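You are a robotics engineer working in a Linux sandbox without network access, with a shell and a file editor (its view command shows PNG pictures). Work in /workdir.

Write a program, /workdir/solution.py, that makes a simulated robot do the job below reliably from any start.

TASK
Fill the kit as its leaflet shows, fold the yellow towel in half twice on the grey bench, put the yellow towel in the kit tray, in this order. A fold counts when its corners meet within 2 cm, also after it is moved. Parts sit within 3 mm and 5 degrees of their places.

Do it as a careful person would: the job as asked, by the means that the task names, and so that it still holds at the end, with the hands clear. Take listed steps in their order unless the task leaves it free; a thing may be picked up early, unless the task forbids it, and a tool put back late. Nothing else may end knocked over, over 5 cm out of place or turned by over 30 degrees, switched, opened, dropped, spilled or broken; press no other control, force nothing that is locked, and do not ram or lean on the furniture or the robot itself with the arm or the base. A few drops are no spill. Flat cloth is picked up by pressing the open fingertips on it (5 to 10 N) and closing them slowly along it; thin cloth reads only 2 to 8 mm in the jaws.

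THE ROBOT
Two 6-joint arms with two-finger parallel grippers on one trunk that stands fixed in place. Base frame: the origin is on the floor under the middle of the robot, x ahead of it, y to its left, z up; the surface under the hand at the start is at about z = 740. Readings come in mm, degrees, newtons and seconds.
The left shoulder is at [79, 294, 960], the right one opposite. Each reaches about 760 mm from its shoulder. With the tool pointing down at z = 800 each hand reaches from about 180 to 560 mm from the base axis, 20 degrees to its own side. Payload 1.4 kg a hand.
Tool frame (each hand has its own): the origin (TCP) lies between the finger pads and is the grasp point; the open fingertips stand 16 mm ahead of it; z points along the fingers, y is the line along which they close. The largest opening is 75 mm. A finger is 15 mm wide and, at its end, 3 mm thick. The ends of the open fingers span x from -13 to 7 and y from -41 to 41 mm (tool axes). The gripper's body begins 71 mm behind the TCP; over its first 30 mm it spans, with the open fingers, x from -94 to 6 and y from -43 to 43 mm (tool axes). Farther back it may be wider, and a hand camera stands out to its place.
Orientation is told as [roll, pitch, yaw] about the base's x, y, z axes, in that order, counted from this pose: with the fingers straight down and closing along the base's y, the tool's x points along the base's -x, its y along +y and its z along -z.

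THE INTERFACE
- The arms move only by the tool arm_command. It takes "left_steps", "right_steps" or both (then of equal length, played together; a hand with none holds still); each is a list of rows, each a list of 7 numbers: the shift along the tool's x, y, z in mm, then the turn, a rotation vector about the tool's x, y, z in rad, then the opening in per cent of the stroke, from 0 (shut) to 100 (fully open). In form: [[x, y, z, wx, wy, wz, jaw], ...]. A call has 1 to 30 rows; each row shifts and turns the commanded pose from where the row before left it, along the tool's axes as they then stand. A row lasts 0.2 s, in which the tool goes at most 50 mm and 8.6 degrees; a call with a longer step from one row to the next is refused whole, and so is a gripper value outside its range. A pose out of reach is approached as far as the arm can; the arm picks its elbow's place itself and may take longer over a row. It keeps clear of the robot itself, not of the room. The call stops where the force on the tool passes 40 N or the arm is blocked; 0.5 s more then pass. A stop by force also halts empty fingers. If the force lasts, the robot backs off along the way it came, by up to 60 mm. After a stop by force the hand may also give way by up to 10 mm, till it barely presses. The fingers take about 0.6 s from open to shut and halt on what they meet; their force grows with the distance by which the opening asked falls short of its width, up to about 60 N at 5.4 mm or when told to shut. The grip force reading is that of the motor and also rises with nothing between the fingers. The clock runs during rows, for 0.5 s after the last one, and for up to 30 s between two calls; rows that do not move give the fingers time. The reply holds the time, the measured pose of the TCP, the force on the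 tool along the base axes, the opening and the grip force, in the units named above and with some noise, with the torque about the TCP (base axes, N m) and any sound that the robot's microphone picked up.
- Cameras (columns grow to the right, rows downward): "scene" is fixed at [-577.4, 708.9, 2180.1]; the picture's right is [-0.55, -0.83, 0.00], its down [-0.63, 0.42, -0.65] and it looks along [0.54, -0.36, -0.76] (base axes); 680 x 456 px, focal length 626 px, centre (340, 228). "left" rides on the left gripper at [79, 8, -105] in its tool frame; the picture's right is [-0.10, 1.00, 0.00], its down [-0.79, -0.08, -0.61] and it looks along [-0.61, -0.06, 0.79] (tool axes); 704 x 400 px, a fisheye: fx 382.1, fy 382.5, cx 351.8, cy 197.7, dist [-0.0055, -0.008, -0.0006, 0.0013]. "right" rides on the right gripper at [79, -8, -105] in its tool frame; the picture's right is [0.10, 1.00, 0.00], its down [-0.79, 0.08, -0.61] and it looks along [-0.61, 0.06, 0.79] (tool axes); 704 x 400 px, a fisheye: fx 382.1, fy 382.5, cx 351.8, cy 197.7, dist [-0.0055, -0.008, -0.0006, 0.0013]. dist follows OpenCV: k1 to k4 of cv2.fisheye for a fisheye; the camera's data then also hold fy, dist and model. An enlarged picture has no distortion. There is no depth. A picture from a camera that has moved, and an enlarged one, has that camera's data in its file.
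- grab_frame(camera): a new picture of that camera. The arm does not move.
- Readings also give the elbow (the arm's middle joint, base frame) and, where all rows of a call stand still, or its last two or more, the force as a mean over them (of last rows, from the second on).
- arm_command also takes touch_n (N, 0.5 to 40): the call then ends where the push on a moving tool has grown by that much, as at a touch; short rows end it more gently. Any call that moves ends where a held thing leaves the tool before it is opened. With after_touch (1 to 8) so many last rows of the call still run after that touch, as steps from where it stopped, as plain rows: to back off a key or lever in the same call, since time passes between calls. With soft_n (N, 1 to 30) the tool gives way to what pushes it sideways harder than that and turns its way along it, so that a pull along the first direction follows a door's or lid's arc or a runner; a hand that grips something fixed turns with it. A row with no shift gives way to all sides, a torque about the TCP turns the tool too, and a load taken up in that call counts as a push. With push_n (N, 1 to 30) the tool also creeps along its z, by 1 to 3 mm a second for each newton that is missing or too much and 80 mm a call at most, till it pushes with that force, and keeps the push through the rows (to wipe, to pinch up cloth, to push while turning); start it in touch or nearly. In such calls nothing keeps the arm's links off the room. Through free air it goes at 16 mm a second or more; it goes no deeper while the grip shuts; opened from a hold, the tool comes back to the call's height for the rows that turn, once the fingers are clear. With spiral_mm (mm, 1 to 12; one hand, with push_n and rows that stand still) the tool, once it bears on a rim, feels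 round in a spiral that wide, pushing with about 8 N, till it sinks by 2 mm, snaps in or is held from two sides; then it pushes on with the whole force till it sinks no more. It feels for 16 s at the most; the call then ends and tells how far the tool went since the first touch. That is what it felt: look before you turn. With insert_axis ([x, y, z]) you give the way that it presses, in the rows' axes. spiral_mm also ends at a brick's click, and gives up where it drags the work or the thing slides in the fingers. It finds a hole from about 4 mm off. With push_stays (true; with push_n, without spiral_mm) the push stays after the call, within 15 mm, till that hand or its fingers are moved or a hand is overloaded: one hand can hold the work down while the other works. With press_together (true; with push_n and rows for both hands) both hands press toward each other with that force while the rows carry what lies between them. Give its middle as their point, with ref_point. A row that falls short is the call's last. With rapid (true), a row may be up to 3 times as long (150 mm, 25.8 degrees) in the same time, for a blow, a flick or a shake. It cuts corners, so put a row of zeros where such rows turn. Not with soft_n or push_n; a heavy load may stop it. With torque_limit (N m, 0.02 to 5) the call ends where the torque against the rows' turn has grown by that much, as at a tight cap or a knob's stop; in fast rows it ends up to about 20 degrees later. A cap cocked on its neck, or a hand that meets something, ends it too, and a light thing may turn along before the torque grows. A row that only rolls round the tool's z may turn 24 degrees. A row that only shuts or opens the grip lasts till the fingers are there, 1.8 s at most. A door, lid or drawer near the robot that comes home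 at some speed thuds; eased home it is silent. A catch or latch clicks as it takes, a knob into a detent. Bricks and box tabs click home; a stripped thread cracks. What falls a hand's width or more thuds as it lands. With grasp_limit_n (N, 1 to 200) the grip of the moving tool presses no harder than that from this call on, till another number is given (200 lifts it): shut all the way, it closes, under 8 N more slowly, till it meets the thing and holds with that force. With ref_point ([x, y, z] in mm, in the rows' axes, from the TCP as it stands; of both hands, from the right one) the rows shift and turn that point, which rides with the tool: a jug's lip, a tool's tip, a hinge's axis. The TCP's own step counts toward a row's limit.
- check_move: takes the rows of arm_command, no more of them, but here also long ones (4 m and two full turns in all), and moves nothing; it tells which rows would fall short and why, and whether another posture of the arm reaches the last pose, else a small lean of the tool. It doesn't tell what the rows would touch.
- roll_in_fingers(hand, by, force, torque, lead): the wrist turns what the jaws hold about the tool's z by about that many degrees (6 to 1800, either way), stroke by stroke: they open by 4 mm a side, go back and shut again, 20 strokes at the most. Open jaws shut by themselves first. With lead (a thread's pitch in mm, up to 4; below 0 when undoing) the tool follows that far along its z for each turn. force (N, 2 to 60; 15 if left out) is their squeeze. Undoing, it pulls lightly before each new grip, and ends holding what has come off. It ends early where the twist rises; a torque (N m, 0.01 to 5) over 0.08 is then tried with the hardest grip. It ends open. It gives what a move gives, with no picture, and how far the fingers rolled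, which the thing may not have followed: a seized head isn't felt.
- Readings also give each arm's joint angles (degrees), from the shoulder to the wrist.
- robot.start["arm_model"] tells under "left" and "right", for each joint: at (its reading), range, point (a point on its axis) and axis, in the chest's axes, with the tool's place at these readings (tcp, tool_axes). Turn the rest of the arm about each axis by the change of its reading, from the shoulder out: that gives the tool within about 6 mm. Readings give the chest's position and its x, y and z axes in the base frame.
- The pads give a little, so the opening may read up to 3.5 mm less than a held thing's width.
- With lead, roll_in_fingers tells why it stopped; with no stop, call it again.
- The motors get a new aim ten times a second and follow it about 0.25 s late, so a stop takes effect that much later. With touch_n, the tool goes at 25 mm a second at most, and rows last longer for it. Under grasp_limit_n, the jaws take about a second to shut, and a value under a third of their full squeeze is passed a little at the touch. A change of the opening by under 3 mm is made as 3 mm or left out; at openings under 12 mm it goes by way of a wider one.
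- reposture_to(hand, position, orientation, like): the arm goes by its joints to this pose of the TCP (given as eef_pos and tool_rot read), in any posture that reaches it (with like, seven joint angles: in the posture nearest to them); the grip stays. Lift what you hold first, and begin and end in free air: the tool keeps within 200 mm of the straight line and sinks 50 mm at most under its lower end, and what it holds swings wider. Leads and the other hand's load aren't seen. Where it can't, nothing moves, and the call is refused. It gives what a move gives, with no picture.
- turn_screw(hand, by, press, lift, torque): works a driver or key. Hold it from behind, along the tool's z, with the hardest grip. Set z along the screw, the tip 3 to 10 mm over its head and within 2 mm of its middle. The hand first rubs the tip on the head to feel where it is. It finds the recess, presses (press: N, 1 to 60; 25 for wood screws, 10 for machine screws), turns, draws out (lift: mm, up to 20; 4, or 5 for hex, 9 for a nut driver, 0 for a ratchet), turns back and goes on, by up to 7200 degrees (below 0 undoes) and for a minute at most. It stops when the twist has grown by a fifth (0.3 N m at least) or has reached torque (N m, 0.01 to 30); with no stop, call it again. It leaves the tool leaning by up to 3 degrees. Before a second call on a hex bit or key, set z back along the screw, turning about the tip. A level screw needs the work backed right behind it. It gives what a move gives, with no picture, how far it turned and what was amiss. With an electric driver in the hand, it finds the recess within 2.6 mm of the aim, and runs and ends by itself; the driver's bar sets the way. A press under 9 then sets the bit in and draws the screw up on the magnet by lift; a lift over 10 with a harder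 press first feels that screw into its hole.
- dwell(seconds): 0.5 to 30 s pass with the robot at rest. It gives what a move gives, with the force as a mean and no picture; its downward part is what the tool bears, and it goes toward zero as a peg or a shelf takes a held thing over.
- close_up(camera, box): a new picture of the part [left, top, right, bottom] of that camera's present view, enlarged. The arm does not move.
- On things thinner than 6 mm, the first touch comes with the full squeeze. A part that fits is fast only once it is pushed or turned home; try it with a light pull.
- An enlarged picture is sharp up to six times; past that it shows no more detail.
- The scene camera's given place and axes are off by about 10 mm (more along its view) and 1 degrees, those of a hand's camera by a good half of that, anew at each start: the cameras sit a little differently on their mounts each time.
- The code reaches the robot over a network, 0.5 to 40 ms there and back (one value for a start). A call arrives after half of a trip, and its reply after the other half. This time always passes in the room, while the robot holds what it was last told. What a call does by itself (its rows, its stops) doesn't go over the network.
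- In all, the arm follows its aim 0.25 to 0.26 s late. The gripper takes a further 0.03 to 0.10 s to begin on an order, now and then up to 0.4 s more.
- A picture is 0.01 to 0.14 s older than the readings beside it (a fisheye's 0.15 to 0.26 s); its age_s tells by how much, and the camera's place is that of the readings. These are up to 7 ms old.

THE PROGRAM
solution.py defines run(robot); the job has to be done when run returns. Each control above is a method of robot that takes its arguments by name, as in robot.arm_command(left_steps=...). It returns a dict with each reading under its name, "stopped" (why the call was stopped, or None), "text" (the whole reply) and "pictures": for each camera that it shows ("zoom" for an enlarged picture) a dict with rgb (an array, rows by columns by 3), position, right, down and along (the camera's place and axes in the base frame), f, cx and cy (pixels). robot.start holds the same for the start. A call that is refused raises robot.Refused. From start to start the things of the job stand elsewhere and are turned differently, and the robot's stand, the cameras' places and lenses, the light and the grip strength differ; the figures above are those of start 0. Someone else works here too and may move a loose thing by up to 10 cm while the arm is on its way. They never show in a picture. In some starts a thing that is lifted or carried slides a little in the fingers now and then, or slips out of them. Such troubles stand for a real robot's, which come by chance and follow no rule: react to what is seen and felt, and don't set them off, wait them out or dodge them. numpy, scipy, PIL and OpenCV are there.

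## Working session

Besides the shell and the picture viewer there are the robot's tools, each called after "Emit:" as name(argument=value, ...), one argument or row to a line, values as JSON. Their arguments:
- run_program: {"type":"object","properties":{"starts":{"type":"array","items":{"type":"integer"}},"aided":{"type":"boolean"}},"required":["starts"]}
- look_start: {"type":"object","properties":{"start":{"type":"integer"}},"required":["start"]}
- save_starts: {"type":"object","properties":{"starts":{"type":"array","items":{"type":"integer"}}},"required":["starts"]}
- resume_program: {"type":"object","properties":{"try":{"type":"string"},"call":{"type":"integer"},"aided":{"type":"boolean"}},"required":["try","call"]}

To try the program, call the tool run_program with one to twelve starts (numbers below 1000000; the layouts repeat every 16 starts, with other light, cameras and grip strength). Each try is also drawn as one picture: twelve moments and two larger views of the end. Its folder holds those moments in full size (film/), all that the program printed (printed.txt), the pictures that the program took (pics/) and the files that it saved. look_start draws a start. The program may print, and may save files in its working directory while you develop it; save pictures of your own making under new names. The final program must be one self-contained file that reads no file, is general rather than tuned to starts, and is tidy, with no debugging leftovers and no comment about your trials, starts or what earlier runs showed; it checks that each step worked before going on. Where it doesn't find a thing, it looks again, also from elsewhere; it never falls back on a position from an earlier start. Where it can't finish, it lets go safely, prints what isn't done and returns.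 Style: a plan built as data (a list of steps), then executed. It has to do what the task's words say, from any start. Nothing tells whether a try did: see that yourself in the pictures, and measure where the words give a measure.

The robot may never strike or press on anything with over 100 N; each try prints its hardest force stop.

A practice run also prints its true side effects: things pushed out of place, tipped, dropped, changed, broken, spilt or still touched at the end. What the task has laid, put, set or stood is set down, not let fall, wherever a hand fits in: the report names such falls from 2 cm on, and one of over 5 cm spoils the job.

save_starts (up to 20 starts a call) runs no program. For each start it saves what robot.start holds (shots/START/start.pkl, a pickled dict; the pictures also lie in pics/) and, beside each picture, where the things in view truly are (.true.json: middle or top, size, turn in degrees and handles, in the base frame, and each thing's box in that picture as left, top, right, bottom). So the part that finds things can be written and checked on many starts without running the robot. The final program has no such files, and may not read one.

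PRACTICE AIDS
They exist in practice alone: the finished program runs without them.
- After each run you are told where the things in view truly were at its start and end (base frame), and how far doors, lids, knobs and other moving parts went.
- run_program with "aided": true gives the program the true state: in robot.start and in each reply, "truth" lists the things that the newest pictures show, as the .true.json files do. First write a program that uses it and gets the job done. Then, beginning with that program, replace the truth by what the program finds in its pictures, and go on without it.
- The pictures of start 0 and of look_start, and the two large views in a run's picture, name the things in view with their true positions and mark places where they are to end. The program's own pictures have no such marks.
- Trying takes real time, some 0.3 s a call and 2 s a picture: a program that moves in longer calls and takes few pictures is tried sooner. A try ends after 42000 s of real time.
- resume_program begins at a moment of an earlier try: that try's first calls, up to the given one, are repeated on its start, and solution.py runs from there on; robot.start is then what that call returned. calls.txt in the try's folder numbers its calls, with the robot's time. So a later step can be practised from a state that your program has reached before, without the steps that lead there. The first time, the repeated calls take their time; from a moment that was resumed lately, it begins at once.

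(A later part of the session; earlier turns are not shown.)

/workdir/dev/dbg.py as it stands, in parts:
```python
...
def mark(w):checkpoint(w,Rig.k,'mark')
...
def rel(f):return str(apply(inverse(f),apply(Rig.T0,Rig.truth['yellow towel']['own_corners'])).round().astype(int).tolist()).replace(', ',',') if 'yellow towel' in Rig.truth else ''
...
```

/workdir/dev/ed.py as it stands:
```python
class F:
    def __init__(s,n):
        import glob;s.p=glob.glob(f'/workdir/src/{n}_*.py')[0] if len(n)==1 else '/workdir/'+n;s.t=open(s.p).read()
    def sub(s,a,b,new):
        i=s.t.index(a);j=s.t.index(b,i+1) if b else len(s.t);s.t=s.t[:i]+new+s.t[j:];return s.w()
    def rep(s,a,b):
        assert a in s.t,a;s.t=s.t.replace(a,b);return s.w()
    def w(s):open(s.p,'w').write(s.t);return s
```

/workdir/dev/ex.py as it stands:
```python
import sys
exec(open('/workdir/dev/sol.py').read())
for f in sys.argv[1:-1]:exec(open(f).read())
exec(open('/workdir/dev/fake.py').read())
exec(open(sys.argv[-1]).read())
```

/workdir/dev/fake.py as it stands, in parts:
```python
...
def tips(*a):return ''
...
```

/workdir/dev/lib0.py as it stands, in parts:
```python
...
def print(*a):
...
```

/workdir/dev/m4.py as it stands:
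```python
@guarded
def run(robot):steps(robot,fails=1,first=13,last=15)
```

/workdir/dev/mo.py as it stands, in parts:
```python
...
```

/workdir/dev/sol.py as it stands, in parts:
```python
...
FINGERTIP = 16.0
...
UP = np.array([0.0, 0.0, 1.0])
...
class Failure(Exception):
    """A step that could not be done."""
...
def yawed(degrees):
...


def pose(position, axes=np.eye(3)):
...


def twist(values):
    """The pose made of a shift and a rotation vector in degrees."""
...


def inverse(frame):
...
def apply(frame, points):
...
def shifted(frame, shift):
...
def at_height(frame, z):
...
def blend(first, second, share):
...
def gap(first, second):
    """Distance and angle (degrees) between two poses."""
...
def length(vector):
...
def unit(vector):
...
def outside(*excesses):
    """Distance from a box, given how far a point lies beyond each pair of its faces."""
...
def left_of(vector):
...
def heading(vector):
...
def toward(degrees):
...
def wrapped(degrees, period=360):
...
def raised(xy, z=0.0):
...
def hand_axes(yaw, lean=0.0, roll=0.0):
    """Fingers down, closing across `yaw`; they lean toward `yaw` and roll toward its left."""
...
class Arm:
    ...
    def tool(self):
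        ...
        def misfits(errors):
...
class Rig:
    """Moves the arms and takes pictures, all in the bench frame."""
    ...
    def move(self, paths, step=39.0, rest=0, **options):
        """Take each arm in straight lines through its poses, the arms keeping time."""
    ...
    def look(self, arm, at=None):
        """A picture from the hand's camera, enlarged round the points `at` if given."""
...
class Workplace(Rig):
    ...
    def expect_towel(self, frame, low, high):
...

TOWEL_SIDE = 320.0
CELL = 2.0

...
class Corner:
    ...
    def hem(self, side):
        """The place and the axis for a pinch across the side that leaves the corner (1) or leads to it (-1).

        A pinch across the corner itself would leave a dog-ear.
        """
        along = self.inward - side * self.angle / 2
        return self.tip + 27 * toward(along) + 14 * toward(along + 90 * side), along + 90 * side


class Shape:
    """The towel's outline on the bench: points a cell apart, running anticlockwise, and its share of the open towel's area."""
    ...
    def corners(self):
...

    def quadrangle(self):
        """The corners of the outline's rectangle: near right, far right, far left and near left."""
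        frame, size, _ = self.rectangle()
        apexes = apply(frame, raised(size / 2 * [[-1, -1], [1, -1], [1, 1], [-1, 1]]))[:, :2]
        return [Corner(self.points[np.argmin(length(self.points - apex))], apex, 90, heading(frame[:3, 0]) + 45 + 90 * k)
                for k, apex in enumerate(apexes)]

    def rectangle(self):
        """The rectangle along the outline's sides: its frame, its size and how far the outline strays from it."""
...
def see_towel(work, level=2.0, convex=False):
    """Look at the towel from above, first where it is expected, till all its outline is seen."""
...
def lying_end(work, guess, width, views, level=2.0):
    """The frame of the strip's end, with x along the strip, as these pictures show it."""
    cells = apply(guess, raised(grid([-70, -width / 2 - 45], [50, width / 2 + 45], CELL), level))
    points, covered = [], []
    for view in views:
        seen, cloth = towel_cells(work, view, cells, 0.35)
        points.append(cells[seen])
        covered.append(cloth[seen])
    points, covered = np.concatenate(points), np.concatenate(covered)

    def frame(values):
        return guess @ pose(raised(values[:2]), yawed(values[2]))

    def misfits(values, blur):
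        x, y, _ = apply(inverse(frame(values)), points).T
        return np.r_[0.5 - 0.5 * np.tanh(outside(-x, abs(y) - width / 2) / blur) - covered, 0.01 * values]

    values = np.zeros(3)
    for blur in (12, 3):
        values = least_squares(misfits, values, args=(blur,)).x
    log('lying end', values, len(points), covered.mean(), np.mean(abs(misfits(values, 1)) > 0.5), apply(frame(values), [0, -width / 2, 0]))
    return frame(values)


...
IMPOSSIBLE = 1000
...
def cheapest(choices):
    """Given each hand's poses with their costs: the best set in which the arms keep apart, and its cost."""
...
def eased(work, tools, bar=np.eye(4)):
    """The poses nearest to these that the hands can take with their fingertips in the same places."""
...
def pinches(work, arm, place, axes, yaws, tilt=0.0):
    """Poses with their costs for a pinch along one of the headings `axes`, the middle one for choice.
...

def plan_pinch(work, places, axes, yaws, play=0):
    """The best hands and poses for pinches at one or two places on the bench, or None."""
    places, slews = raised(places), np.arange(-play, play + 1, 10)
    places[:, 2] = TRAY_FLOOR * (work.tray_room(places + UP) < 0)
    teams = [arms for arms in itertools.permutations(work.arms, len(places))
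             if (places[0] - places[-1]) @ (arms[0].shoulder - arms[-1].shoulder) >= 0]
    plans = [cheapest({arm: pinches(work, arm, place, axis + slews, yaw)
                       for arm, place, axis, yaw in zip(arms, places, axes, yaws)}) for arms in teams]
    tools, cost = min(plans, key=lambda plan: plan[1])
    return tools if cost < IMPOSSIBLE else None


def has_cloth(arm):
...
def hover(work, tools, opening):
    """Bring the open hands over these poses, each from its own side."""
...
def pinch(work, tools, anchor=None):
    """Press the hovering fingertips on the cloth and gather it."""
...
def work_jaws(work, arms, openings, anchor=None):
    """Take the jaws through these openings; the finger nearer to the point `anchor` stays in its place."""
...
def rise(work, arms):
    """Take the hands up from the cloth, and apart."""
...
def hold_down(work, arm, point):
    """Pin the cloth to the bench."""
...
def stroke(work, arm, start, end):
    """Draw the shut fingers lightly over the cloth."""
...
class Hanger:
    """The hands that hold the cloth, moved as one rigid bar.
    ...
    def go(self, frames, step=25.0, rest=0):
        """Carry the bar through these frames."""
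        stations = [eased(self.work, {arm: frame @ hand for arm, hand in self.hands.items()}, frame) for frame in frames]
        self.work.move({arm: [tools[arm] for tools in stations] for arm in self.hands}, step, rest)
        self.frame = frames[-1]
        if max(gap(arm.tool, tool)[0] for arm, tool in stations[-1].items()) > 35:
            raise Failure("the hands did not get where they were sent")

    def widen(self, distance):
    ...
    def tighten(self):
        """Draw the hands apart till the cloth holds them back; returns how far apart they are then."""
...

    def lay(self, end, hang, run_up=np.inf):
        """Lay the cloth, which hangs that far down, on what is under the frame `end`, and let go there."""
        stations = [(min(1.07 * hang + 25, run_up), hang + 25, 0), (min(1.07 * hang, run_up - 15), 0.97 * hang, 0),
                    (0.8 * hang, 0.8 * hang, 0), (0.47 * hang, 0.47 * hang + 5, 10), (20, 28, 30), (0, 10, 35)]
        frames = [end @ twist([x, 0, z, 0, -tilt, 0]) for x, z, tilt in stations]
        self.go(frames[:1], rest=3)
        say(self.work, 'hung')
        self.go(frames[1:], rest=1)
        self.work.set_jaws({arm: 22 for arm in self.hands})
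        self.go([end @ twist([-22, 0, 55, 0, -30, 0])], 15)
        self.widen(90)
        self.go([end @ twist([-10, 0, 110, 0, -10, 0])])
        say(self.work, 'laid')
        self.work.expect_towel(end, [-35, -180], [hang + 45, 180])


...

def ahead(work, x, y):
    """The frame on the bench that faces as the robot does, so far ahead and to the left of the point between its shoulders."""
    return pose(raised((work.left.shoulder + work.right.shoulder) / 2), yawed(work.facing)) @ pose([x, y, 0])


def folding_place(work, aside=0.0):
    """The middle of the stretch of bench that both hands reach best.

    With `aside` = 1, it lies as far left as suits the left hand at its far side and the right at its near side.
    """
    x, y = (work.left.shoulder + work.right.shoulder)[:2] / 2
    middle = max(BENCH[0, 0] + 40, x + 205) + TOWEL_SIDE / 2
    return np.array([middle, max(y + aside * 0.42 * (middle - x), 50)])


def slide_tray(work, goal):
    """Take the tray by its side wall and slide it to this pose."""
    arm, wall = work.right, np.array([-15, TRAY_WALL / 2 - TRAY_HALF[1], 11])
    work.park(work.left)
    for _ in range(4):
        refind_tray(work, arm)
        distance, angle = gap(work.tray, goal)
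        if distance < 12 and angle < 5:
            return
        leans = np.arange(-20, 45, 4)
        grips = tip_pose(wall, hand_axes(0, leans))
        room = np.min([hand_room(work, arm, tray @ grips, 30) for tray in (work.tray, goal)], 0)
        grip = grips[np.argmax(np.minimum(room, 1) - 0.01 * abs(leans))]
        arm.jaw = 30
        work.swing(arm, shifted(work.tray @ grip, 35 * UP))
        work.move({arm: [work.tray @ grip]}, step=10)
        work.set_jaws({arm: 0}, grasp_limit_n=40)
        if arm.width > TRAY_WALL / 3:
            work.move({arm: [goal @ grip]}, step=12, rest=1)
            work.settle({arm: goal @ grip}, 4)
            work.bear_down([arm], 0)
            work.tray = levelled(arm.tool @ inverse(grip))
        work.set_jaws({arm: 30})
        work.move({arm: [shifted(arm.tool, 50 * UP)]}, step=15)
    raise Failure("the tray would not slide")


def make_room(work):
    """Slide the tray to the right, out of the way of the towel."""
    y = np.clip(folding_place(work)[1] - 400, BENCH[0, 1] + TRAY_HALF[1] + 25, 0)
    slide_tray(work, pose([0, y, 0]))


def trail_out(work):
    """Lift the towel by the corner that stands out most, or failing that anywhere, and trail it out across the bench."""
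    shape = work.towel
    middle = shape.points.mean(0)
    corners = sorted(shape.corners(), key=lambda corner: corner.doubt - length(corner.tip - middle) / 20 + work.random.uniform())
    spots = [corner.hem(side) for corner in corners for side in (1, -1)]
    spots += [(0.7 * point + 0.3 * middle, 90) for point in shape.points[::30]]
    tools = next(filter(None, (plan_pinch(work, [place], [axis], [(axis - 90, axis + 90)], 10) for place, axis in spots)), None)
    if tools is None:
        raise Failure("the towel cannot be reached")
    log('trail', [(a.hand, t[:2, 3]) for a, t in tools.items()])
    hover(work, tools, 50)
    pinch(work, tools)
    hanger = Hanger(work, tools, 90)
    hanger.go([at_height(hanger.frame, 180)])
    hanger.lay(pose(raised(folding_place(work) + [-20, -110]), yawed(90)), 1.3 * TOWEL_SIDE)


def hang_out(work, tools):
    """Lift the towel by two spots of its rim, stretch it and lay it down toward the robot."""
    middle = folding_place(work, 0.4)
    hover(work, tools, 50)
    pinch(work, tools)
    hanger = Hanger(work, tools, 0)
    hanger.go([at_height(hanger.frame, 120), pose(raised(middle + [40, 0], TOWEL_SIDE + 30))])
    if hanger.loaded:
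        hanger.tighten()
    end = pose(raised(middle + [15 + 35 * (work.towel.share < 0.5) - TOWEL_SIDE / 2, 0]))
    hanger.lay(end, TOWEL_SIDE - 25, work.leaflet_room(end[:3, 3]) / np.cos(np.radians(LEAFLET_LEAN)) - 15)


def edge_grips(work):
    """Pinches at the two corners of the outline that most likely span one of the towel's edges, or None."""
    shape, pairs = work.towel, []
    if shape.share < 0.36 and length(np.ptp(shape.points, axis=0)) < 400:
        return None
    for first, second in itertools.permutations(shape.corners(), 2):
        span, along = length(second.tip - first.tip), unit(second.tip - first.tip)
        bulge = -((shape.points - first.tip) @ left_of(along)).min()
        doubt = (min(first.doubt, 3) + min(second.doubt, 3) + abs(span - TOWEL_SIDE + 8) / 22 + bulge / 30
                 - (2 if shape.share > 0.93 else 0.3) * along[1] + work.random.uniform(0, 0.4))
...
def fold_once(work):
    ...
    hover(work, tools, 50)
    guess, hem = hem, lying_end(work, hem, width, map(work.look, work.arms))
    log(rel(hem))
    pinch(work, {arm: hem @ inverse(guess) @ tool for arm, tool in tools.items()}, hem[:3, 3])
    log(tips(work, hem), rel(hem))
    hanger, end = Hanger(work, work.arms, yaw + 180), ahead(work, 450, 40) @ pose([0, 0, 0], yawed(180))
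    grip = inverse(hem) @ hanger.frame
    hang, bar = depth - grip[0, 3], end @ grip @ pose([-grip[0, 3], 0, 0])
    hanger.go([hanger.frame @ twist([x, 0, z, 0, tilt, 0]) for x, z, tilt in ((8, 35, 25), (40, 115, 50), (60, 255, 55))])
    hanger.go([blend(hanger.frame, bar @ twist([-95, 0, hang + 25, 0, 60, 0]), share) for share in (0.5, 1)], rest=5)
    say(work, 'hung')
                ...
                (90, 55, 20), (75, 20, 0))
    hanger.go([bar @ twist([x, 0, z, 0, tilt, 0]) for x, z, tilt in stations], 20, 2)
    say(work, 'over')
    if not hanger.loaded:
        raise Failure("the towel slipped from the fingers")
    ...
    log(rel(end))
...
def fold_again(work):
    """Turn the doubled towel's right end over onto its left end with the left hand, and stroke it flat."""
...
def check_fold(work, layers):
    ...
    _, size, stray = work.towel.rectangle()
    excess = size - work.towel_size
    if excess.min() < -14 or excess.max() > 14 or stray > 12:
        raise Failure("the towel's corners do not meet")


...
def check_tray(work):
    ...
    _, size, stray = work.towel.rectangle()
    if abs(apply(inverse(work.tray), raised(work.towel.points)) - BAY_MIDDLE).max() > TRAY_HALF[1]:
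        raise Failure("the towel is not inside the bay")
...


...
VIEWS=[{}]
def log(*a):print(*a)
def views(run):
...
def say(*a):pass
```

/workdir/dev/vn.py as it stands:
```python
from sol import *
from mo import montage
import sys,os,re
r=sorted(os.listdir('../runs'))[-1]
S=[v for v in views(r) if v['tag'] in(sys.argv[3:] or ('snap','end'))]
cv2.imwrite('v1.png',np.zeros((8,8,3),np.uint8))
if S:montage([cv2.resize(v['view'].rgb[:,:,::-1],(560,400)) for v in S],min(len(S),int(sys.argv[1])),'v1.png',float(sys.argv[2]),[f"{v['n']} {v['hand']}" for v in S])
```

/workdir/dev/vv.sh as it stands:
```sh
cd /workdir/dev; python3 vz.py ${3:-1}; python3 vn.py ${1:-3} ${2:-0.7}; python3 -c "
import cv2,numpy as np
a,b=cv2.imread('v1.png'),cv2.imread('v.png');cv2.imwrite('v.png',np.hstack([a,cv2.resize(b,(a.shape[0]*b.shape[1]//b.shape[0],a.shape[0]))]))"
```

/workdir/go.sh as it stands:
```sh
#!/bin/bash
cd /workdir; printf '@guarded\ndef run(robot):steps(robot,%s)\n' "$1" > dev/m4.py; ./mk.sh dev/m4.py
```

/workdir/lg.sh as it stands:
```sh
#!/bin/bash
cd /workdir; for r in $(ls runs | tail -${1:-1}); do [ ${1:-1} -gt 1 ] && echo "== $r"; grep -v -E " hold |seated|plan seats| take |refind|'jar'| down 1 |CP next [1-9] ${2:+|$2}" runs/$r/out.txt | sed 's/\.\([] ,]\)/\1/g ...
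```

Emit:
resume_program(
  try="100_start0",
  call=377,
  aided=true,
)

```text
start 0: the program ran to its end; ended at 930 s after 44 calls; force stops 0; side effects: none; picture: runs/116_start0/film.png
truly, at the start (base frame, mm): red plum stamp middle [372.0, -189.0, 760.0], turned 6.0 degrees; blue wave stamp middle [398.0, -303.0, 760.0], turned 167.0 degrees; green pine stamp middle [606.0, -168.0, 760.0], turned 37.0 degrees; purple iris stamp middle [316.0, -292.0, 760.0], turned 147.0 degrees; red ink jar middle [464.0, -340.0, 760.0], turned 137.0 degrees; blue ink jar middle [444.0, -231.0, 760.0], turned 59.0 degrees; green ink jar middle [509.0, -223.0, 760.0], turned 87.0 degrees; yellow towel middle [476.0, 320.0, 761.0], its own corners [[503.0, 335.0, 741.0], [512.0, 238.0, 748.0], [498.0, 262.0, 789.0], [377.0, 364.0, 741.0]], 28% lying open; grey bench top [585.0, 180.0, 740.0], turned 90.0 degrees; kit tray top [499.0, -5.0, 745.0], turned 90.0 degrees; kit tray middle [445.0, -5.0, 753.0], turned -90.0 degrees
truly, at the end (base frame, mm): red plum stamp middle [316.0, -224.0, 765.0], turned -91.0 degrees; blue wave stamp middle [315.0, -276.0, 765.0], turned -91.0 degrees; green pine stamp middle [314.0, -328.0, 765.0], turned -91.0 degrees; purple iris stamp middle [312.0, -380.0, 765.0], turned -91.0 degrees; red ink jar middle [367.0, -239.0, 765.0], turned -121.0 degrees; blue ink jar middle [366.0, -303.0, 765.0], turned 56.0 degrees; green ink jar middle [363.0, -367.0, 765.0], turned 115.0 degrees; yellow towel middle [432.0, 247.0, 745.0], its own corners [[505.0, 292.0, 744.0], [510.0, 289.0, 741.0], [498.0, 355.0, 750.0], [494.0, 366.0, 741.0]], 32% lying open; grey bench top [585.0, 180.0, 740.0], turned 90.0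 degrees; kit tray top [504.0, -306.0, 745.0], turned 89.0 degrees; kit tray middle [450.0, -305.0, 753.0], turned -91.0 degrees; kit leaflet middle [786.0, 47.0, 873.0], turned -83.0 degrees
```

Emit:
resume_program(
  try="095_start0",
  call=375,
  aided=true,
)

```text
start 0: the program ran to its end; ended at 910 s after 42 calls; force stops 0; side effects: none; picture: runs/117_start0/film.png
truly, at the start (base frame, mm): red plum stamp middle [372.0, -189.0, 760.0], turned 6.0 degrees; blue wave stamp middle [398.0, -303.0, 760.0], turned 167.0 degrees; green pine stamp middle [606.0, -168.0, 760.0], turned 37.0 degrees; purple iris stamp middle [316.0, -292.0, 760.0], turned 147.0 degrees; red ink jar middle [464.0, -340.0, 760.0], turned 137.0 degrees; blue ink jar middle [444.0, -231.0, 760.0], turned 59.0 degrees; green ink jar middle [509.0, -223.0, 760.0], turned 87.0 degrees; yellow towel middle [476.0, 320.0, 761.0], its own corners [[503.0, 335.0, 741.0], [512.0, 238.0, 748.0], [498.0, 262.0, 789.0], [377.0, 364.0, 741.0]], 28% lying open; grey bench top [585.0, 180.0, 740.0], turned 90.0 degrees; kit tray top [499.0, -5.0, 745.0], turned 90.0 degrees; kit tray middle [445.0, -5.0, 753.0], turned -90.0 degrees
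truly, at the end (base frame, mm): red plum stamp middle [316.0, -224.0, 765.0], turned -91.0 degrees; blue wave stamp middle [315.0, -276.0, 765.0], turned -91.0 degrees; green pine stamp middle [314.0, -328.0, 765.0], turned -91.0 degrees; purple iris stamp middle [312.0, -380.0, 765.0], turned -91.0 degrees; red ink jar middle [367.0, -239.0, 765.0], turned -121.0 degrees; blue ink jar middle [366.0, -303.0, 765.0], turned 56.0 degrees; green ink jar middle [363.0, -367.0, 765.0], turned 115.0 degrees; yellow towel middle [444.0, 139.0, 744.0], its own corners [[518.0, 205.0, 742.0], [523.0, 203.0, 741.0], [507.0, 238.0, 744.0], [509.0, 235.0, 741.0]], 29% lying open; grey bench top [585.0, 180.0, 740.0], turned 90.0 degrees; kit tray top [504.0, -306.0, 745.0], turned 89.0 degrees; kit leaflet middle [786.0, 47.0, 873.0], turned -83.0 degrees; kit tray middle [450.0, -305.0, 753.0], turned -91.0 degrees
```

```bash
cd /workdir; ./lg.sh 2 "left the tool|stroked|risen|CP|shut" 220; cd dev; sed -i 's/vz.py 1/vz.py ${3:-1}/' vv.sh; ./vv.sh 3 0.55 2
```

```text
== 116_start0
381: lying end [0.7 -1.1 -1.2] 4326 0.33 0.00 [67.6 -42.1 0]
386: [37 -11 1] [[328,-65,3],[332,-70,1],[-1,-52,1],[37,-55,9]]
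390: lying end [-6.8 3.4 -3.7] 4943 0.33 0.02 [-88.2 302.4 0]
390: lying end [-7.9 -5.3 4.3] 3771 0.37 0.00 [62.5 125 0]
390: short 29.79 112.01 [54 12 14] 2.8 [[9,74,4],[8,79,1],[81,34,48],[59,56,24]]
393: lying end [-10.3 2.5 -0.3] 5460 0.37 0.03 [-89.4 308.1 0]
393: lying end [-3.1 4.6 -0.2] 3676 0.36 0.00 [61.9 138.6 0]
393: short 20.08 126.91 [41 15 13] 2.6 [[19,74,3],[18,79,1],[76,43,41],[46,59,24]]
396: lying end [-24.9 -10.3 18.4] 5675 0.38 0.03 [-98.2 307.9 0]
396: lying end [-2.6 47.2 -20] 2736 0.53 0.00 [63.2 156.4 0]
396: short 31.64 136.95 [54 12 15] 2.8 [[41,74,3],[42,80,1],[93,51,29],[56,56,26]]
399: lying end [-15.7 5.5 -2.2] 5880 0.35 0.03 [-86.6 351.2 0]
399: lying end [-23.7 0.5 1.7] 4548 0.48 0.00 [62.5 158.7 0]
399: short 61.01 152.77 [42 15 12] 2.6 [[54,74,5],[56,80,1],[73,51,40],[45,60,20]]
405: [[53,74,4],[56,80,1],[96,65,8],[63,64,12]]
408: [[53,74,4],[56,80,1],[4,62,38],[8,59,13]]
410: [[53,74,3],[56,79,1],[5,55,37],[13,59,17]]
412: [[52,73,4],[55,79,1],[-11,68,10],[-22,64,1]]
420: shape 0.3 [-15 263] 1 [155 200] 6 [3, 3, 7, 3] [[60,297,4],[65,294,1],[53,360,10],[49,371,1]]
420: FAIL check the second fold the towel's corners do not meet
421: real time 259
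== 117_start0
378: lying end [2.6 -6.2 -1.6] 4501 0.26 0.01 [82.5 -146.1 0]
383: [48 -14 2] [[330,-61,3],[330,-66,1],[11,-42,22],[43,-62,12]]
387: lying end [-5.5 -59.7 53.7] 4972 0.46 0.06 [-107.1 132.3 0]
387: lying end [-0.1 -11.4 35.6] 1492 0.75 0.01 [81.9 182.1 0]
387: short -141.32 103.18 [55 17 15] 2.8 [[10,77,3],[11,82,1],[70,60,31],[70,62,13]]
390: lying end [-2.9 6.2 -5] 4953 0.30 0.03 [-72.6 204.5 0]
390: lying end [-8.3 -9 5.6] 3908 0.37 0.00 [75.7 22.2 0]
390: short 30.77 32.51 [52 15 12] 2.8 [[11,77,4],[11,83,1],[67,57,32],[72,60,12]]
393: lying end [-21.7 4.4 -1.9] 5658 0.42 0.06 [-74.7 222 0]
393: lying end [-1.1 0.4 1.7] 4084 0.35 0.00 [74.3 50.4 0]
393: short 16.03 47.90 [44 15 12] 2.8 [[17,76,3],[18,82,1],[60,55,35],[63,60,16]]
396: lying end [-17.1 8.3 -5.2] 5922 0.39 0.08 [-70.5 243.5 0]
396: lying end [-13.4 -6.1 4.8] 4578 0.42 0.00 [74.1 55.1 0]
396: short 40.43 55.92 [39 15 13] 2.8 [[27,74,3],[28,80,1],[55,57,32],[59,59,14]]
402: [[27,74,3],[28,80,1],[18,69,20],[35,64,18]]
405: [[27,75,2],[29,80,1],[5,72,2],[6,68,1]]
407: [[27,74,2],[29,80,1],[3,63,9],[4,66,1]]
409: [[27,75,2],[29,80,1],[-6,65,4],[-3,66,1]]
416: shape 0.28 [-4 148] 3 [158 179] 8 [4, 4, 7, 2] [78,208,1] [[-14,32,0],[-5,2,1],[-16,35,3]] SPREAD 39
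417: real time 216
```

View /workdir/dev/v.png

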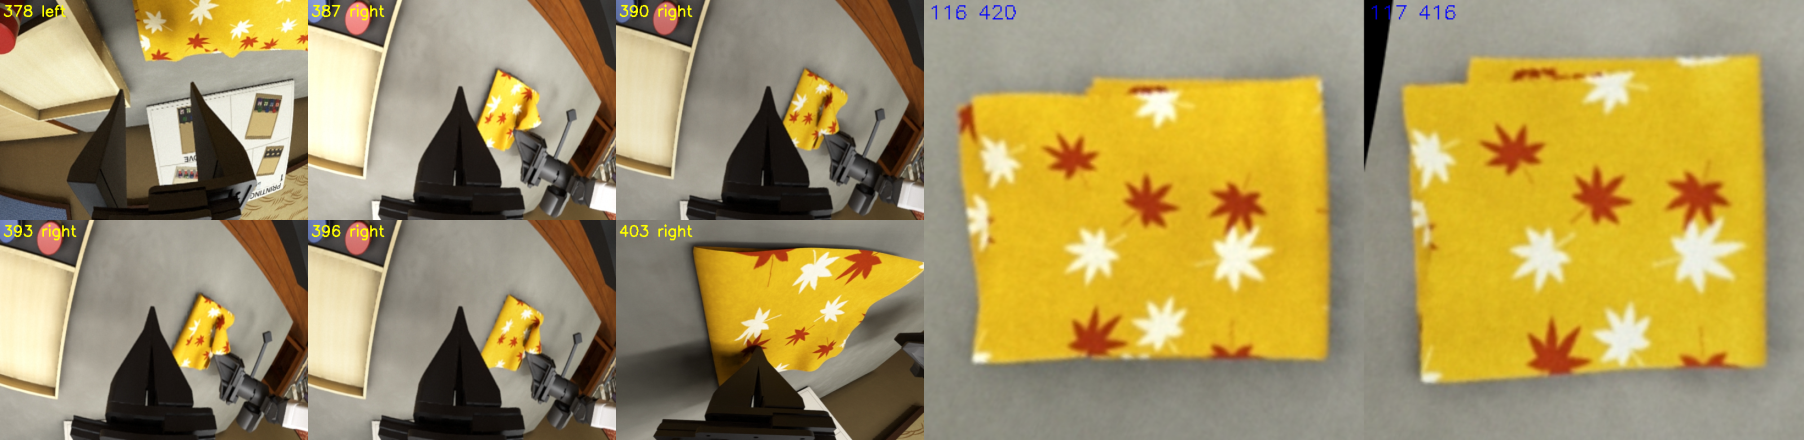

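```bash
cd /workdir/dev; cat > e1.py <<'E'
from ed import F
F('i').sub('def swing_end','def check_fold','''def fold_again(work):
    """Turn the doubled towel's right end over onto its left end with the left hand, and stroke it flat."""
    (left, right), (frame, (width, depth), _) = work.arms, work.towel.rectangle()
    end, guess = (frame @ pose([0, side * depth / 2, 0], yawed(-90 * side)) for side in (1, -1))
    yaw, line, half = heading(frame[:3, 0]), 15, depth / 2
    tools, cost = cheapest({left: pinches(work, left, apply(guess, [16, -line, 0]), yaw + 90, yaw, 3)})
    if cost >= IMPOSSIBLE:
        raise Failure("the towel's right end cannot be reached")
    hover(work, tools, 60)
    work.tag = ''
    hem = lying_end(work, guess, width, [work.look(left)])
    pinch(work, {left: shifted(tools[left], apply(hem - guess, [0, -line, 0]))}, frame[:3, 3])
    log(tips(work, hem)[0], rel(hem))
    work.expect_towel(end, [-30, -width / 2 - 30], [200, width / 2 + 30])
    work.towel_size = np.array([width, half])
    x, y, _ = apply(inverse(hem) @ left.tool, FINGERTIP * UP)
    arc = []
    for angle in range(160, -1, -20):
        along, up = toward(angle) * [half - x, half - x - 27]
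        arc.append(end @ pose([half - along, 6 - y, 10 + up], hand_axes(90, 8 + angle / 15, angle / 4 - 45)))
    work.move({left: [eased(work, {left: tip @ pose(-FINGERTIP * UP)})[left] for tip in arc]}, 15, 2)
    log(tips(work, end)[0], rel(end))
    if not has_cloth(left):
        raise Failure("the towel slipped from the fingers")
    pin = apply(end, [half - 34, line, 0])
    hold_down(work, right, pin)
    work_jaws(work, [left], [12, 18, 18], end[:3, 3] - 500 * UP)
    work.move({left: [shifted(left.tool, x * end[:3, 0] + z * UP) for x, z in ((-45, 18), (-50, 50))]}, step=10)
    log(rel(end))
    for goal in apply(end, [[-25, line, 0], [-20, 20 - width / 2, 0], [-20, width / 2 - 14, 0]]):
        stroke(work, left, pin + 45 * unit(goal - pin), goal)
        log(rel(end))
    rise(work, work.arms)


''').sub("# The cloth that the loop","def ahead","")
F('h').rep("    say(work, 'stroked')\n","")
E
python3 e1.py; python3 vs.py '092_start(1|7|12|13|14)$' 10 0.46
```

```text
(no output)
```

View /workdir/dev/v.png

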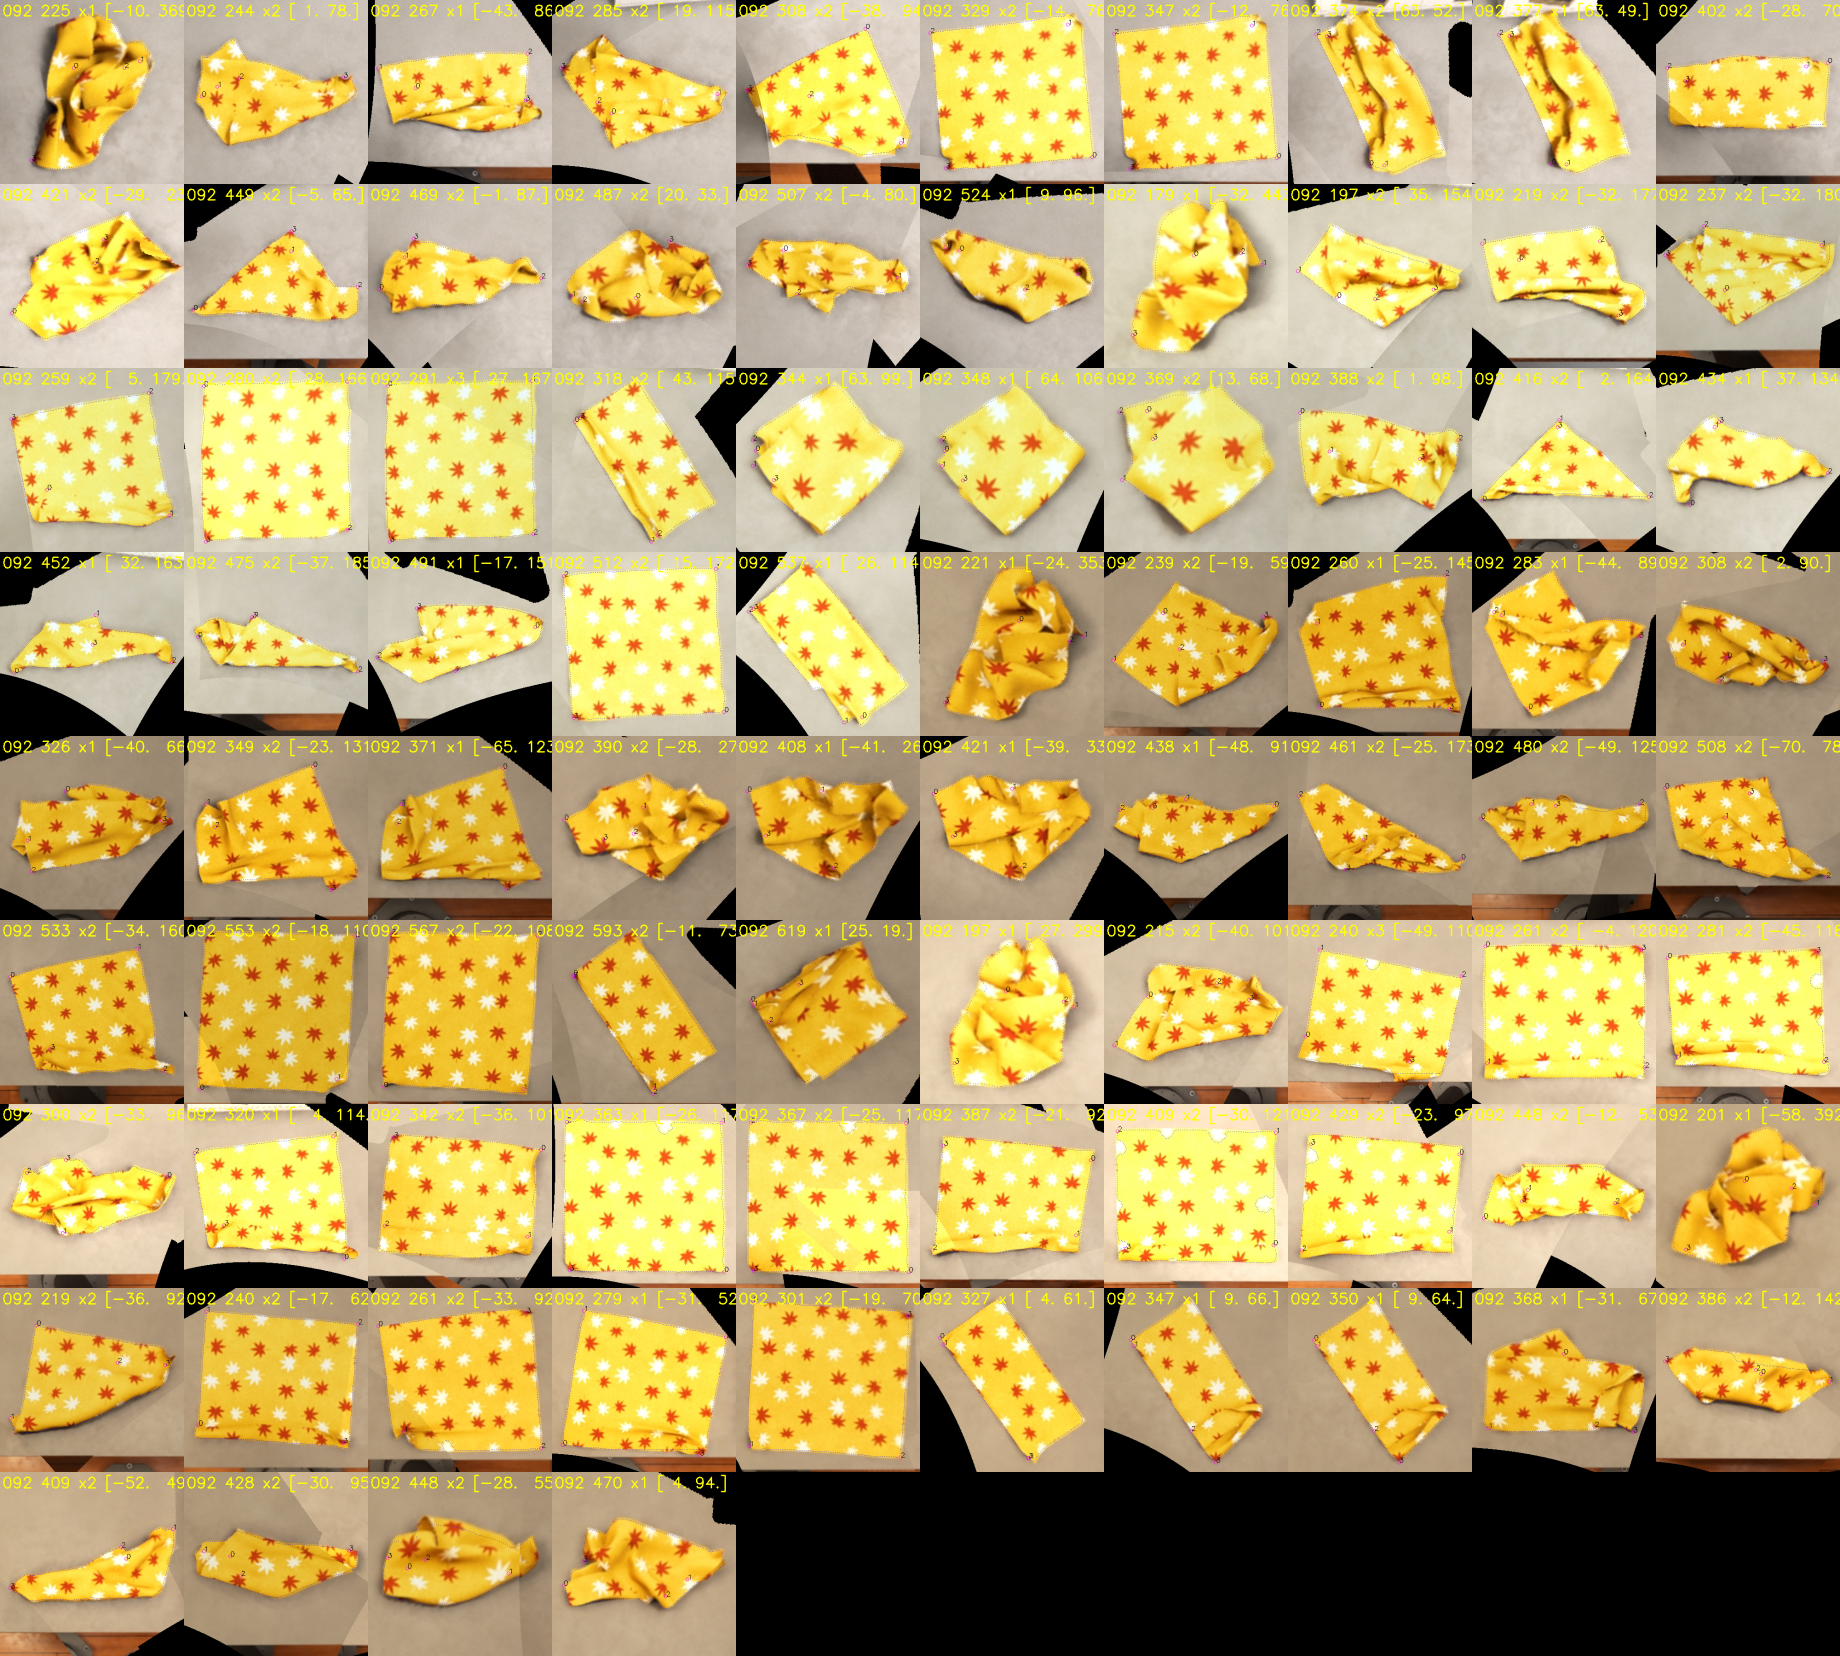

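```bash
cd /workdir/dev; cat > t2.py <<'E'
import os
def edges(s):
    out=[]
    for first, second in itertools.permutations(s.corners(), 2):
        span, along = length(second.apex - first.apex), second.apex - first.apex
        frame = pose(raised((first.apex + second.apex) / 2), yawed(heading(along) + 90))
        x, y, _ = apply(inverse(frame), raised(s.points)).T
        st = outside(-x, abs(y) - span / 2)[x < 50]
        if 290<span<350 and abs(wrapped(heading(along)-90))<45 and np.quantile(abs(st),.8)<12:out.append((np.quantile(abs(st),.8),st.max(),-st.min(),span,max(first.bluntness,second.bluntness),first,second))
    return sorted(out,key=lambda o:o[0])[:1]
for r in sorted(os.listdir('../runs')):
  if r[:3]=='092':
    for v in views(r):
        if 'shape' in v:
            s=Shape.__new__(Shape);s.points=v['shape'];c=apply(v['T0'],v['truth']['yellow towel']['own_corners'])
            for *o,a,b in edges(s):
                i,j=[np.argmin(length(c[:,:2]-k.apex)) for k in (a,b)]
                print(r[9:],v['n'],np.round(o).astype(int),i,j,round(length(c[i,:2]-a.apex)),round(length(c[j,:2]-b.apex)),round(length(c[i]-c[j])),end=' | ')
E
python3 ex.py t2.py | sed 's/  */ /g'
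```

```text
0 321 [ 4 5 18 334 2] 2 1 2 2 335 | 0 345 [ 2 6 3 326 3] 3 0 5 1 330 | 0 440 [ 10 11 8 327 8] 1 2 22 3 311 | 0 498 [ 7 12 8 294 4] 3 2 6 3 297 | 0 521 [ 2 3 3 314 6] 0 1 4 5 315 | 1 267 [ 11 12 6 331 3] 2 1 2 4 335 | 1 308 [ 9 10 6 332 5] 0 3 4 2 327 | 1 329 [ 2 4 7 325 8] 1 2 30 3 305 | 1 347 [ 2 3 8 329 9] 1 2 34 2 305 | 1 449 [ 8 13 49 315 7] 3 0 7 12 314 | 12 237 [ 9 69 9 297 6] 1 2 26 16 287 | 12 259 [ 5 6 2 312 2] 2 3 3 3 314 | 12 280 [ 2 5 2 306 3] 1 0 1 4 307 | 12 291 [ 3 6 1 304 2] 1 0 5 3 307 | 12 388 [ 12 6 20 323 11] 2 0 25 2 327 | 12 416 [ 4 3 49 312 13] 1 0 5 12 298 | 12 512 [ 3 4 3 327 4] 1 2 2 2 329 | 13 533 [ 4 5 5 314 8] 1 0 3 3 312 | 13 553 [ 2 2 8 316 11] 2 3 3 17 304 | 13 567 [ 2 5 4 313 4] 2 3 1 4 309 | 14 240 [ 1 2 21 336 4] 2 1 3 3 337 | 14 261 [ 3 2 9 334 12] 3 0 13 1 327 | 14 281 [ 2 2 7 339 10] 3 0 13 2 328 | 14 320 [ 1 2 5 338 4] 1 2 9 2 329 | 14 342 [ 6 9 7 321 10] 0 3 10 11 322 | 14 363 [ 5 2 26 327 8] 1 2 1 7 326 | 14 367 [ 5 2 25 329 8] 1 2 2 8 326 | 14 387 [ 2 1 3 343 5] 0 3 22 23 336 | 14 409 [ 11 4 26 329 2] 1 2 4 4 335 | 7 240 [ 2 3 2 333 4] 2 1 3 1 335 | 7 261 [ 6 7 4 341 5] 3 0 11 1 332 | 7 279 [ 4 5 2 332 3] 2 1 2 3 335 | 7 301 [ 3 4 4 333 6] 3 0 8 3 331 | 
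```

```bash
cd /workdir/dev; cat > e1.py <<'E'
from ed import F
F('g').rep('TOWEL_SIDE = 320.0\n','TOWEL_SIDES = (315.0, 335.0)\nTOWEL_SIDE = np.mean(TOWEL_SIDES)\n').rep('self.tip + 27 * toward(along)','self.tip + 32 * toward(along)').rep('''    def quadrangle(self):''','''    def whole_hems(self):
        """The frame (x into the cloth) and the length of each whole edge of the towel that lies straight between flat corners."""
        square = [corner for corner in self.corners() if abs(corner.angle - 90) < 15 and corner.bluntness < 7.5]
        for first, second in itertools.permutations(square, 2):
            along = second.apex - first.apex
            frame = pose(raised(first.apex + along / 2), yawed(heading(along) + 90))
            x, y, _ = apply(inverse(frame), raised(self.points)).T
            strays = abs(x[(x < 60) & (abs(y) < 140)])
            if abs(length(along) - TOWEL_SIDE) < 20 and len(strays) and np.quantile(strays, 0.7) < 7:
                yield frame, length(along)

    def quadrangle(self):''').sub("    log('lying end'",None,'''    x, y, _ = apply(inverse(frame(values)), points).T
    tips = (x > 2) & (abs(y) < width / 2 - 2) & (x - abs(y) + width / 2 < 30)
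    log('lying end', values, covered.mean(), np.mean(abs(misfits(values, 1)) > 0.5), [(t.sum(), covered[t].sum()) for t in (tips & (y > 0), tips & (y < 0))])
    if length(values[:2]) > 60 or abs(values[2]) > 15 or np.mean(abs(misfits(values, 1)) > 0.5) > 0.05:
        raise Failure("the towel's edge does not lie as expected")
    return frame(values)
''')
F('h').rep("def plan_pinch(work, places, axes, yaws, play=0):","def plan_pinch(work, places, axes, yaws, play=0, hands=None):").rep("itertools.permutations(work.arms, len(places))","itertools.permutations(hands or work.arms, len(places))").rep('''        stations = [eased(''','''        spans = [(*ends, int(max(np.divide(gap(*ends), (170, 35)))) + 1) for ends in zip([self.frame, *frames], frames)]
        frames = [blend(first, second, (k + 1) / count) for first, second, count in spans for k in range(count)]
        stations = [eased(''').sub("    def lay(self","        self.go(frames[:1]",'''    def lay(self, end, hang, spare=0.0):
        """Trail the cloth, which hangs that far down, onto the bench and let go at the frame `end`; a length `spare` piles up there."""
        stations = [(1.07 * hang + 25, hang + 25, 0), (1.07 * hang, 0.97 * hang, 0), (0.8 * hang, 0.8 * hang, 0),
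                    (0.47 * hang, 0.47 * hang + 5, 10), (spare + 20, spare + 28, 30), (spare, 12, 35)]
        frames = [end @ twist([x - spare, 0, z, 0, -tilt, 0]) for x, z, tilt in stations]
''').rep("[hang + 45, 180]","[hang - spare + 45, 180]")
F('i').sub('def folding_place','def slide_tray','').rep("folding_place(work)[1] - 400","ahead(work, 380, -400)[1, 3]").sub('def trail_out',"    hanger.go([hanger.frame @ twist",'''def trail_out(work):
    """Lift the towel by the corner that stands out most, or failing that anywhere, and trail it out across the bench."""
    shape = work.towel
    middle = shape.points.mean(0)
    corners = sorted(shape.corners(), key=lambda corner: corner.doubt - length(corner.tip - middle) / 20 + work.random.uniform())
    spots = [corner.hem(side) for corner in corners for side in (1, -1)]
    spots += [(0.7 * point + 0.3 * middle, 90) for point in shape.points[::30]]
    plans = (plan_pinch(work, [place], [axis], [(axis - 90, axis + 90)], 10, [work.left]) for place, axis in spots)
    tools = next(filter(None, plans), None)
    if tools is None:
        raise Failure("the towel cannot be reached")
    log('trail', [(a.hand, t[:2, 3]) for a, t in tools.items()])
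    hover(work, tools, 50)
    pinch(work, tools)
    hanger = Hanger(work, tools, work.facing + 90)
    hanger.go([at_height(hanger.frame, 180)])
    hanger.lay(ahead(work, 390, -110, 90), 1.3 * TOWEL_SIDE)


def hang_out(work, tools):
    """Lift the towel by two spots of its rim, stretch it and lay it down toward the robot."""
    hover(work, tools, 50)
    pinch(work, tools)
    hanger = Hanger(work, tools, work.facing)
    hanger.go([at_height(hanger.frame, 120), at_height(ahead(work, 420, 50), TOWEL_SIDE + 30)])
    if hanger.loaded:
        hanger.tighten()
    hanger.lay(ahead(work, 295, 50), TOWEL_SIDE - 25, 80)


def edge_grips(work):
    """Pinches at the two corners of the outline that most likely span one of the towel's edges, or None."""
    shape, pairs = work.towel, []
    if shape.share < 0.35 and length(np.ptp(shape.points, axis=0)) < 400:
        return None
    for first, second in itertools.permutations(shape.corners(), 2):
        span, along = length(second.tip - first.tip), unit(second.tip - first.tip)
        bulge = -((shape.points - first.tip) @ left_of(along)).min()
        doubt = (min(first.doubt, 3) + min(second.doubt, 3) + max((span - TOWEL_SIDE) / 15, (TOWEL_SIDE - span) / 35) + bulge / 30
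                 - (1.5 if shape.share > 0.45 else 0.3) * along @ toward(work.facing + 90) + work.random.uniform(0, 0.4))
        if span > 0.62 * TOWEL_SIDE and doubt < 8:
            pairs.append((doubt, *zip(first.hem(1), second.hem(-1))))
    for doubt, places, axes in sorted(pairs, key=lambda pair: pair[0]):
        tools = plan_pinch(work, places, axes, np.add.outer(axes, [-90, 90]), 20)
        log('pair', round(doubt, 1), np.ravel(places).round(), np.round(axes), tools is not None)
        if tools:
            return tools
    return None


def hem_grips(work):
    """A whole far hem of the towel, its length and the pinches near its corners, or None."""
    for hem, span in work.towel.whole_hems():
        yaw, places = heading(-hem[:3, 0]), apply(hem, [[13, side * (span / 2 - 37), 0] for side in (-1, 1)])
        tools = abs(wrapped(yaw - work.facing)) < 35 and plan_pinch(work, places, [yaw + 90] * 2, [yaw] * 2)
        if tools:
            return hem, span, tools
    return None


def spread_towel(work):
    """Lift the towel and lay it out again till a whole hem lies ready; where that brings no gain, start afresh from a corner."""
    for count in range(8):
        see_towel(work)
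        if work.towel.share > 0.42 and hem_grips(work):
            return
        tools = edge_grips(work) if count != 4 else None
        if tools:
            hang_out(work, tools)
        else:
            trail_out(work)
        mark(work)
    raise Failure("the towel does not lie open yet")


def fold_once(work):
    """Hang the towel up by its far hem, trail its other hem onto the bench and bring the held one down on that."""
    guess, span, tools = hem_grips(work)
    width, depth = TOWEL_SIDES if span < TOWEL_SIDE - 5 else TOWEL_SIDES[::-1]
    hover(work, tools, 50)
    work.tag = 'hem'
    hem = lying_end(work, guess, span, map(work.look, work.arms))
    pinch(work, {arm: hem @ inverse(guess) @ tool for arm, tool in tools.items()}, hem[:3, 3])
    log(round(span), tips(work, hem), [round(-57 * a.tool[2, 0]) for a in work.arms])
    hanger, end = Hanger(work, work.arms, heading(hem[:3, 0])), ahead(work, 450, 40, 180)
    grip = inverse(hem) @ hanger.frame
    hang, bar = depth - grip[0, 3], end @ grip @ pose([-grip[0, 3], 0, 0])
    hanger.widen(max(width - span - 2, 0))
''').rep('''def ahead(work, x, y):''','''def ahead(work, x, y, yaw=0.0):''').rep("@ pose([x, y, 0])\n","@ pose([x, y, 0], yawed(yaw))\n").rep("[blend(hanger.frame, bar @ twist([-95, 0, hang + 25, 0, 60, 0]), share) for share in (0.5, 1)]","[bar @ twist([-95, 0, hang + 25, 0, 60, 0])]").rep("    say(work, 'over')\n","").rep('''    excess = size - work.towel_size
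''','''    excess = size - work.towel_size
    closeups(work)
''').rep('''    if abs(apply(inverse(work.tray), raised(work.towel.points))''','''    closeups(work)
    if abs(apply(inverse(work.tray), raised(work.towel.points))''')
h=F('h')
import re
h.t=re.sub(r" +log\('roll'.*\n| +say\((self\.)?work, '(unpinched|risen|hung|laid|before|under|raised|pat)'\)\n","",h.t);h.w()
E
python3 e1.py; cat >> dbg.py <<'E'
def closeups(w):
    f,size,_=w.towel.rectangle();w.tag='close';a=min(w.arms,key=w.is_parked)
    w.look(a,apply(f,raised((size/2+25)*[[1,1],[1,-1],[-1,1],[-1,-1]])));VIEWS[-1].update(outline=w.towel.points,k=Rig.k)
E
cd ..; grep -n "folding_place\|sweep" src/*.py | cut -c1-110; ./go.sh 'fails=2'; grep -h "CP next 10 make_room" runs/092*/out.txt; ls runs | grep 092
```

```text
src/h_cloth.py:255:def pat(work, corner, sweep=False):
src/h_cloth.py:256:    """Press a corner of the cloth flat; with `sweep`, first brush it outward in case it ha
src/h_cloth.py:260:        stations = [(48, 40), (48, 7), (26, 9), (8, 14), (-2, 8), (-4, 3)] if sweep else [(
223: CP next 10 make_room t 390.2 664
222: CP next 10 make_room t 385.6 649
176: CP next 10 make_room t 246.1 481
218: CP next 10 make_room t 332.2 622
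193: CP next 10 make_room t 298.8 546
198: CP next 10 make_room t 299.3 567
092_start0
092_start1
092_start12
092_start13
092_start14
092_start7
```

Emit:
resume_program(
  try="092_start7",
  call=198,
  aided=true,
)

```text
start 7: the program ran to its end; ended at 1062 s after 271 calls; force stops 0; side effects: none; picture: runs/118_start7/film.png
truly, at the start (base frame, mm): red plum stamp middle [451.0, -370.0, 760.0], turned 154.0 degrees; blue wave stamp middle [568.0, -199.0, 760.0], turned -55.0 degrees; green pine stamp middle [654.0, -255.0, 760.0], turned 27.0 degrees; purple iris stamp middle [410.0, -156.0, 760.0], turned -72.0 degrees; red ink jar middle [733.0, -232.0, 760.0], turned -146.0 degrees; blue ink jar middle [547.0, -281.0, 760.0], turned 126.0 degrees; green ink jar middle [435.0, -262.0, 760.0], turned 105.0 degrees; yellow towel middle [435.0, 380.0, 759.0], its own corners [[459.0, 392.0, 741.0], [424.0, 289.0, 741.0], [448.0, 324.0, 782.0], [360.0, 477.0, 741.0]], 24% lying open; grey bench top [635.0, 180.0, 740.0], turned 90.0 degrees; kit tray top [549.0, -5.0, 745.0], turned 90.0 degrees; kit tray middle [495.0, -5.0, 753.0], turned -90.0 degrees
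truly, at the end (base frame, mm): red plum stamp middle [363.0, -224.0, 765.0], turned -90.0 degrees; blue wave stamp middle [363.0, -276.0, 765.0], turned -90.0 degrees; green pine stamp middle [362.0, -328.0, 765.0], turned -90.0 degrees; purple iris stamp middle [362.0, -382.0, 765.0], turned -90.0 degrees; red ink jar middle [413.0, -238.0, 765.0], turned -147.0 degrees; blue ink jar middle [413.0, -303.0, 765.0], turned 21.0 degrees; green ink jar middle [413.0, -368.0, 765.0], turned 27.0 degrees; yellow towel middle [404.0, 109.0, 748.0], its own corners [[470.0, 184.0, 745.0], [486.0, 188.0, 741.0], [487.0, 185.0, 742.0], [474.0, 174.0, 745.0]], 25% lying open; grey bench top [635.0, 180.0, 740.0], turned 90.0 degrees; kit tray top [552.0, -303.0, 745.0], turned 90.0 degrees; kit tray middle [498.0, -303.0, 753.0], turned -90.0 degrees; kit leaflet middle [834.0, 150.0, 873.0], turned -84.0 degrees
```

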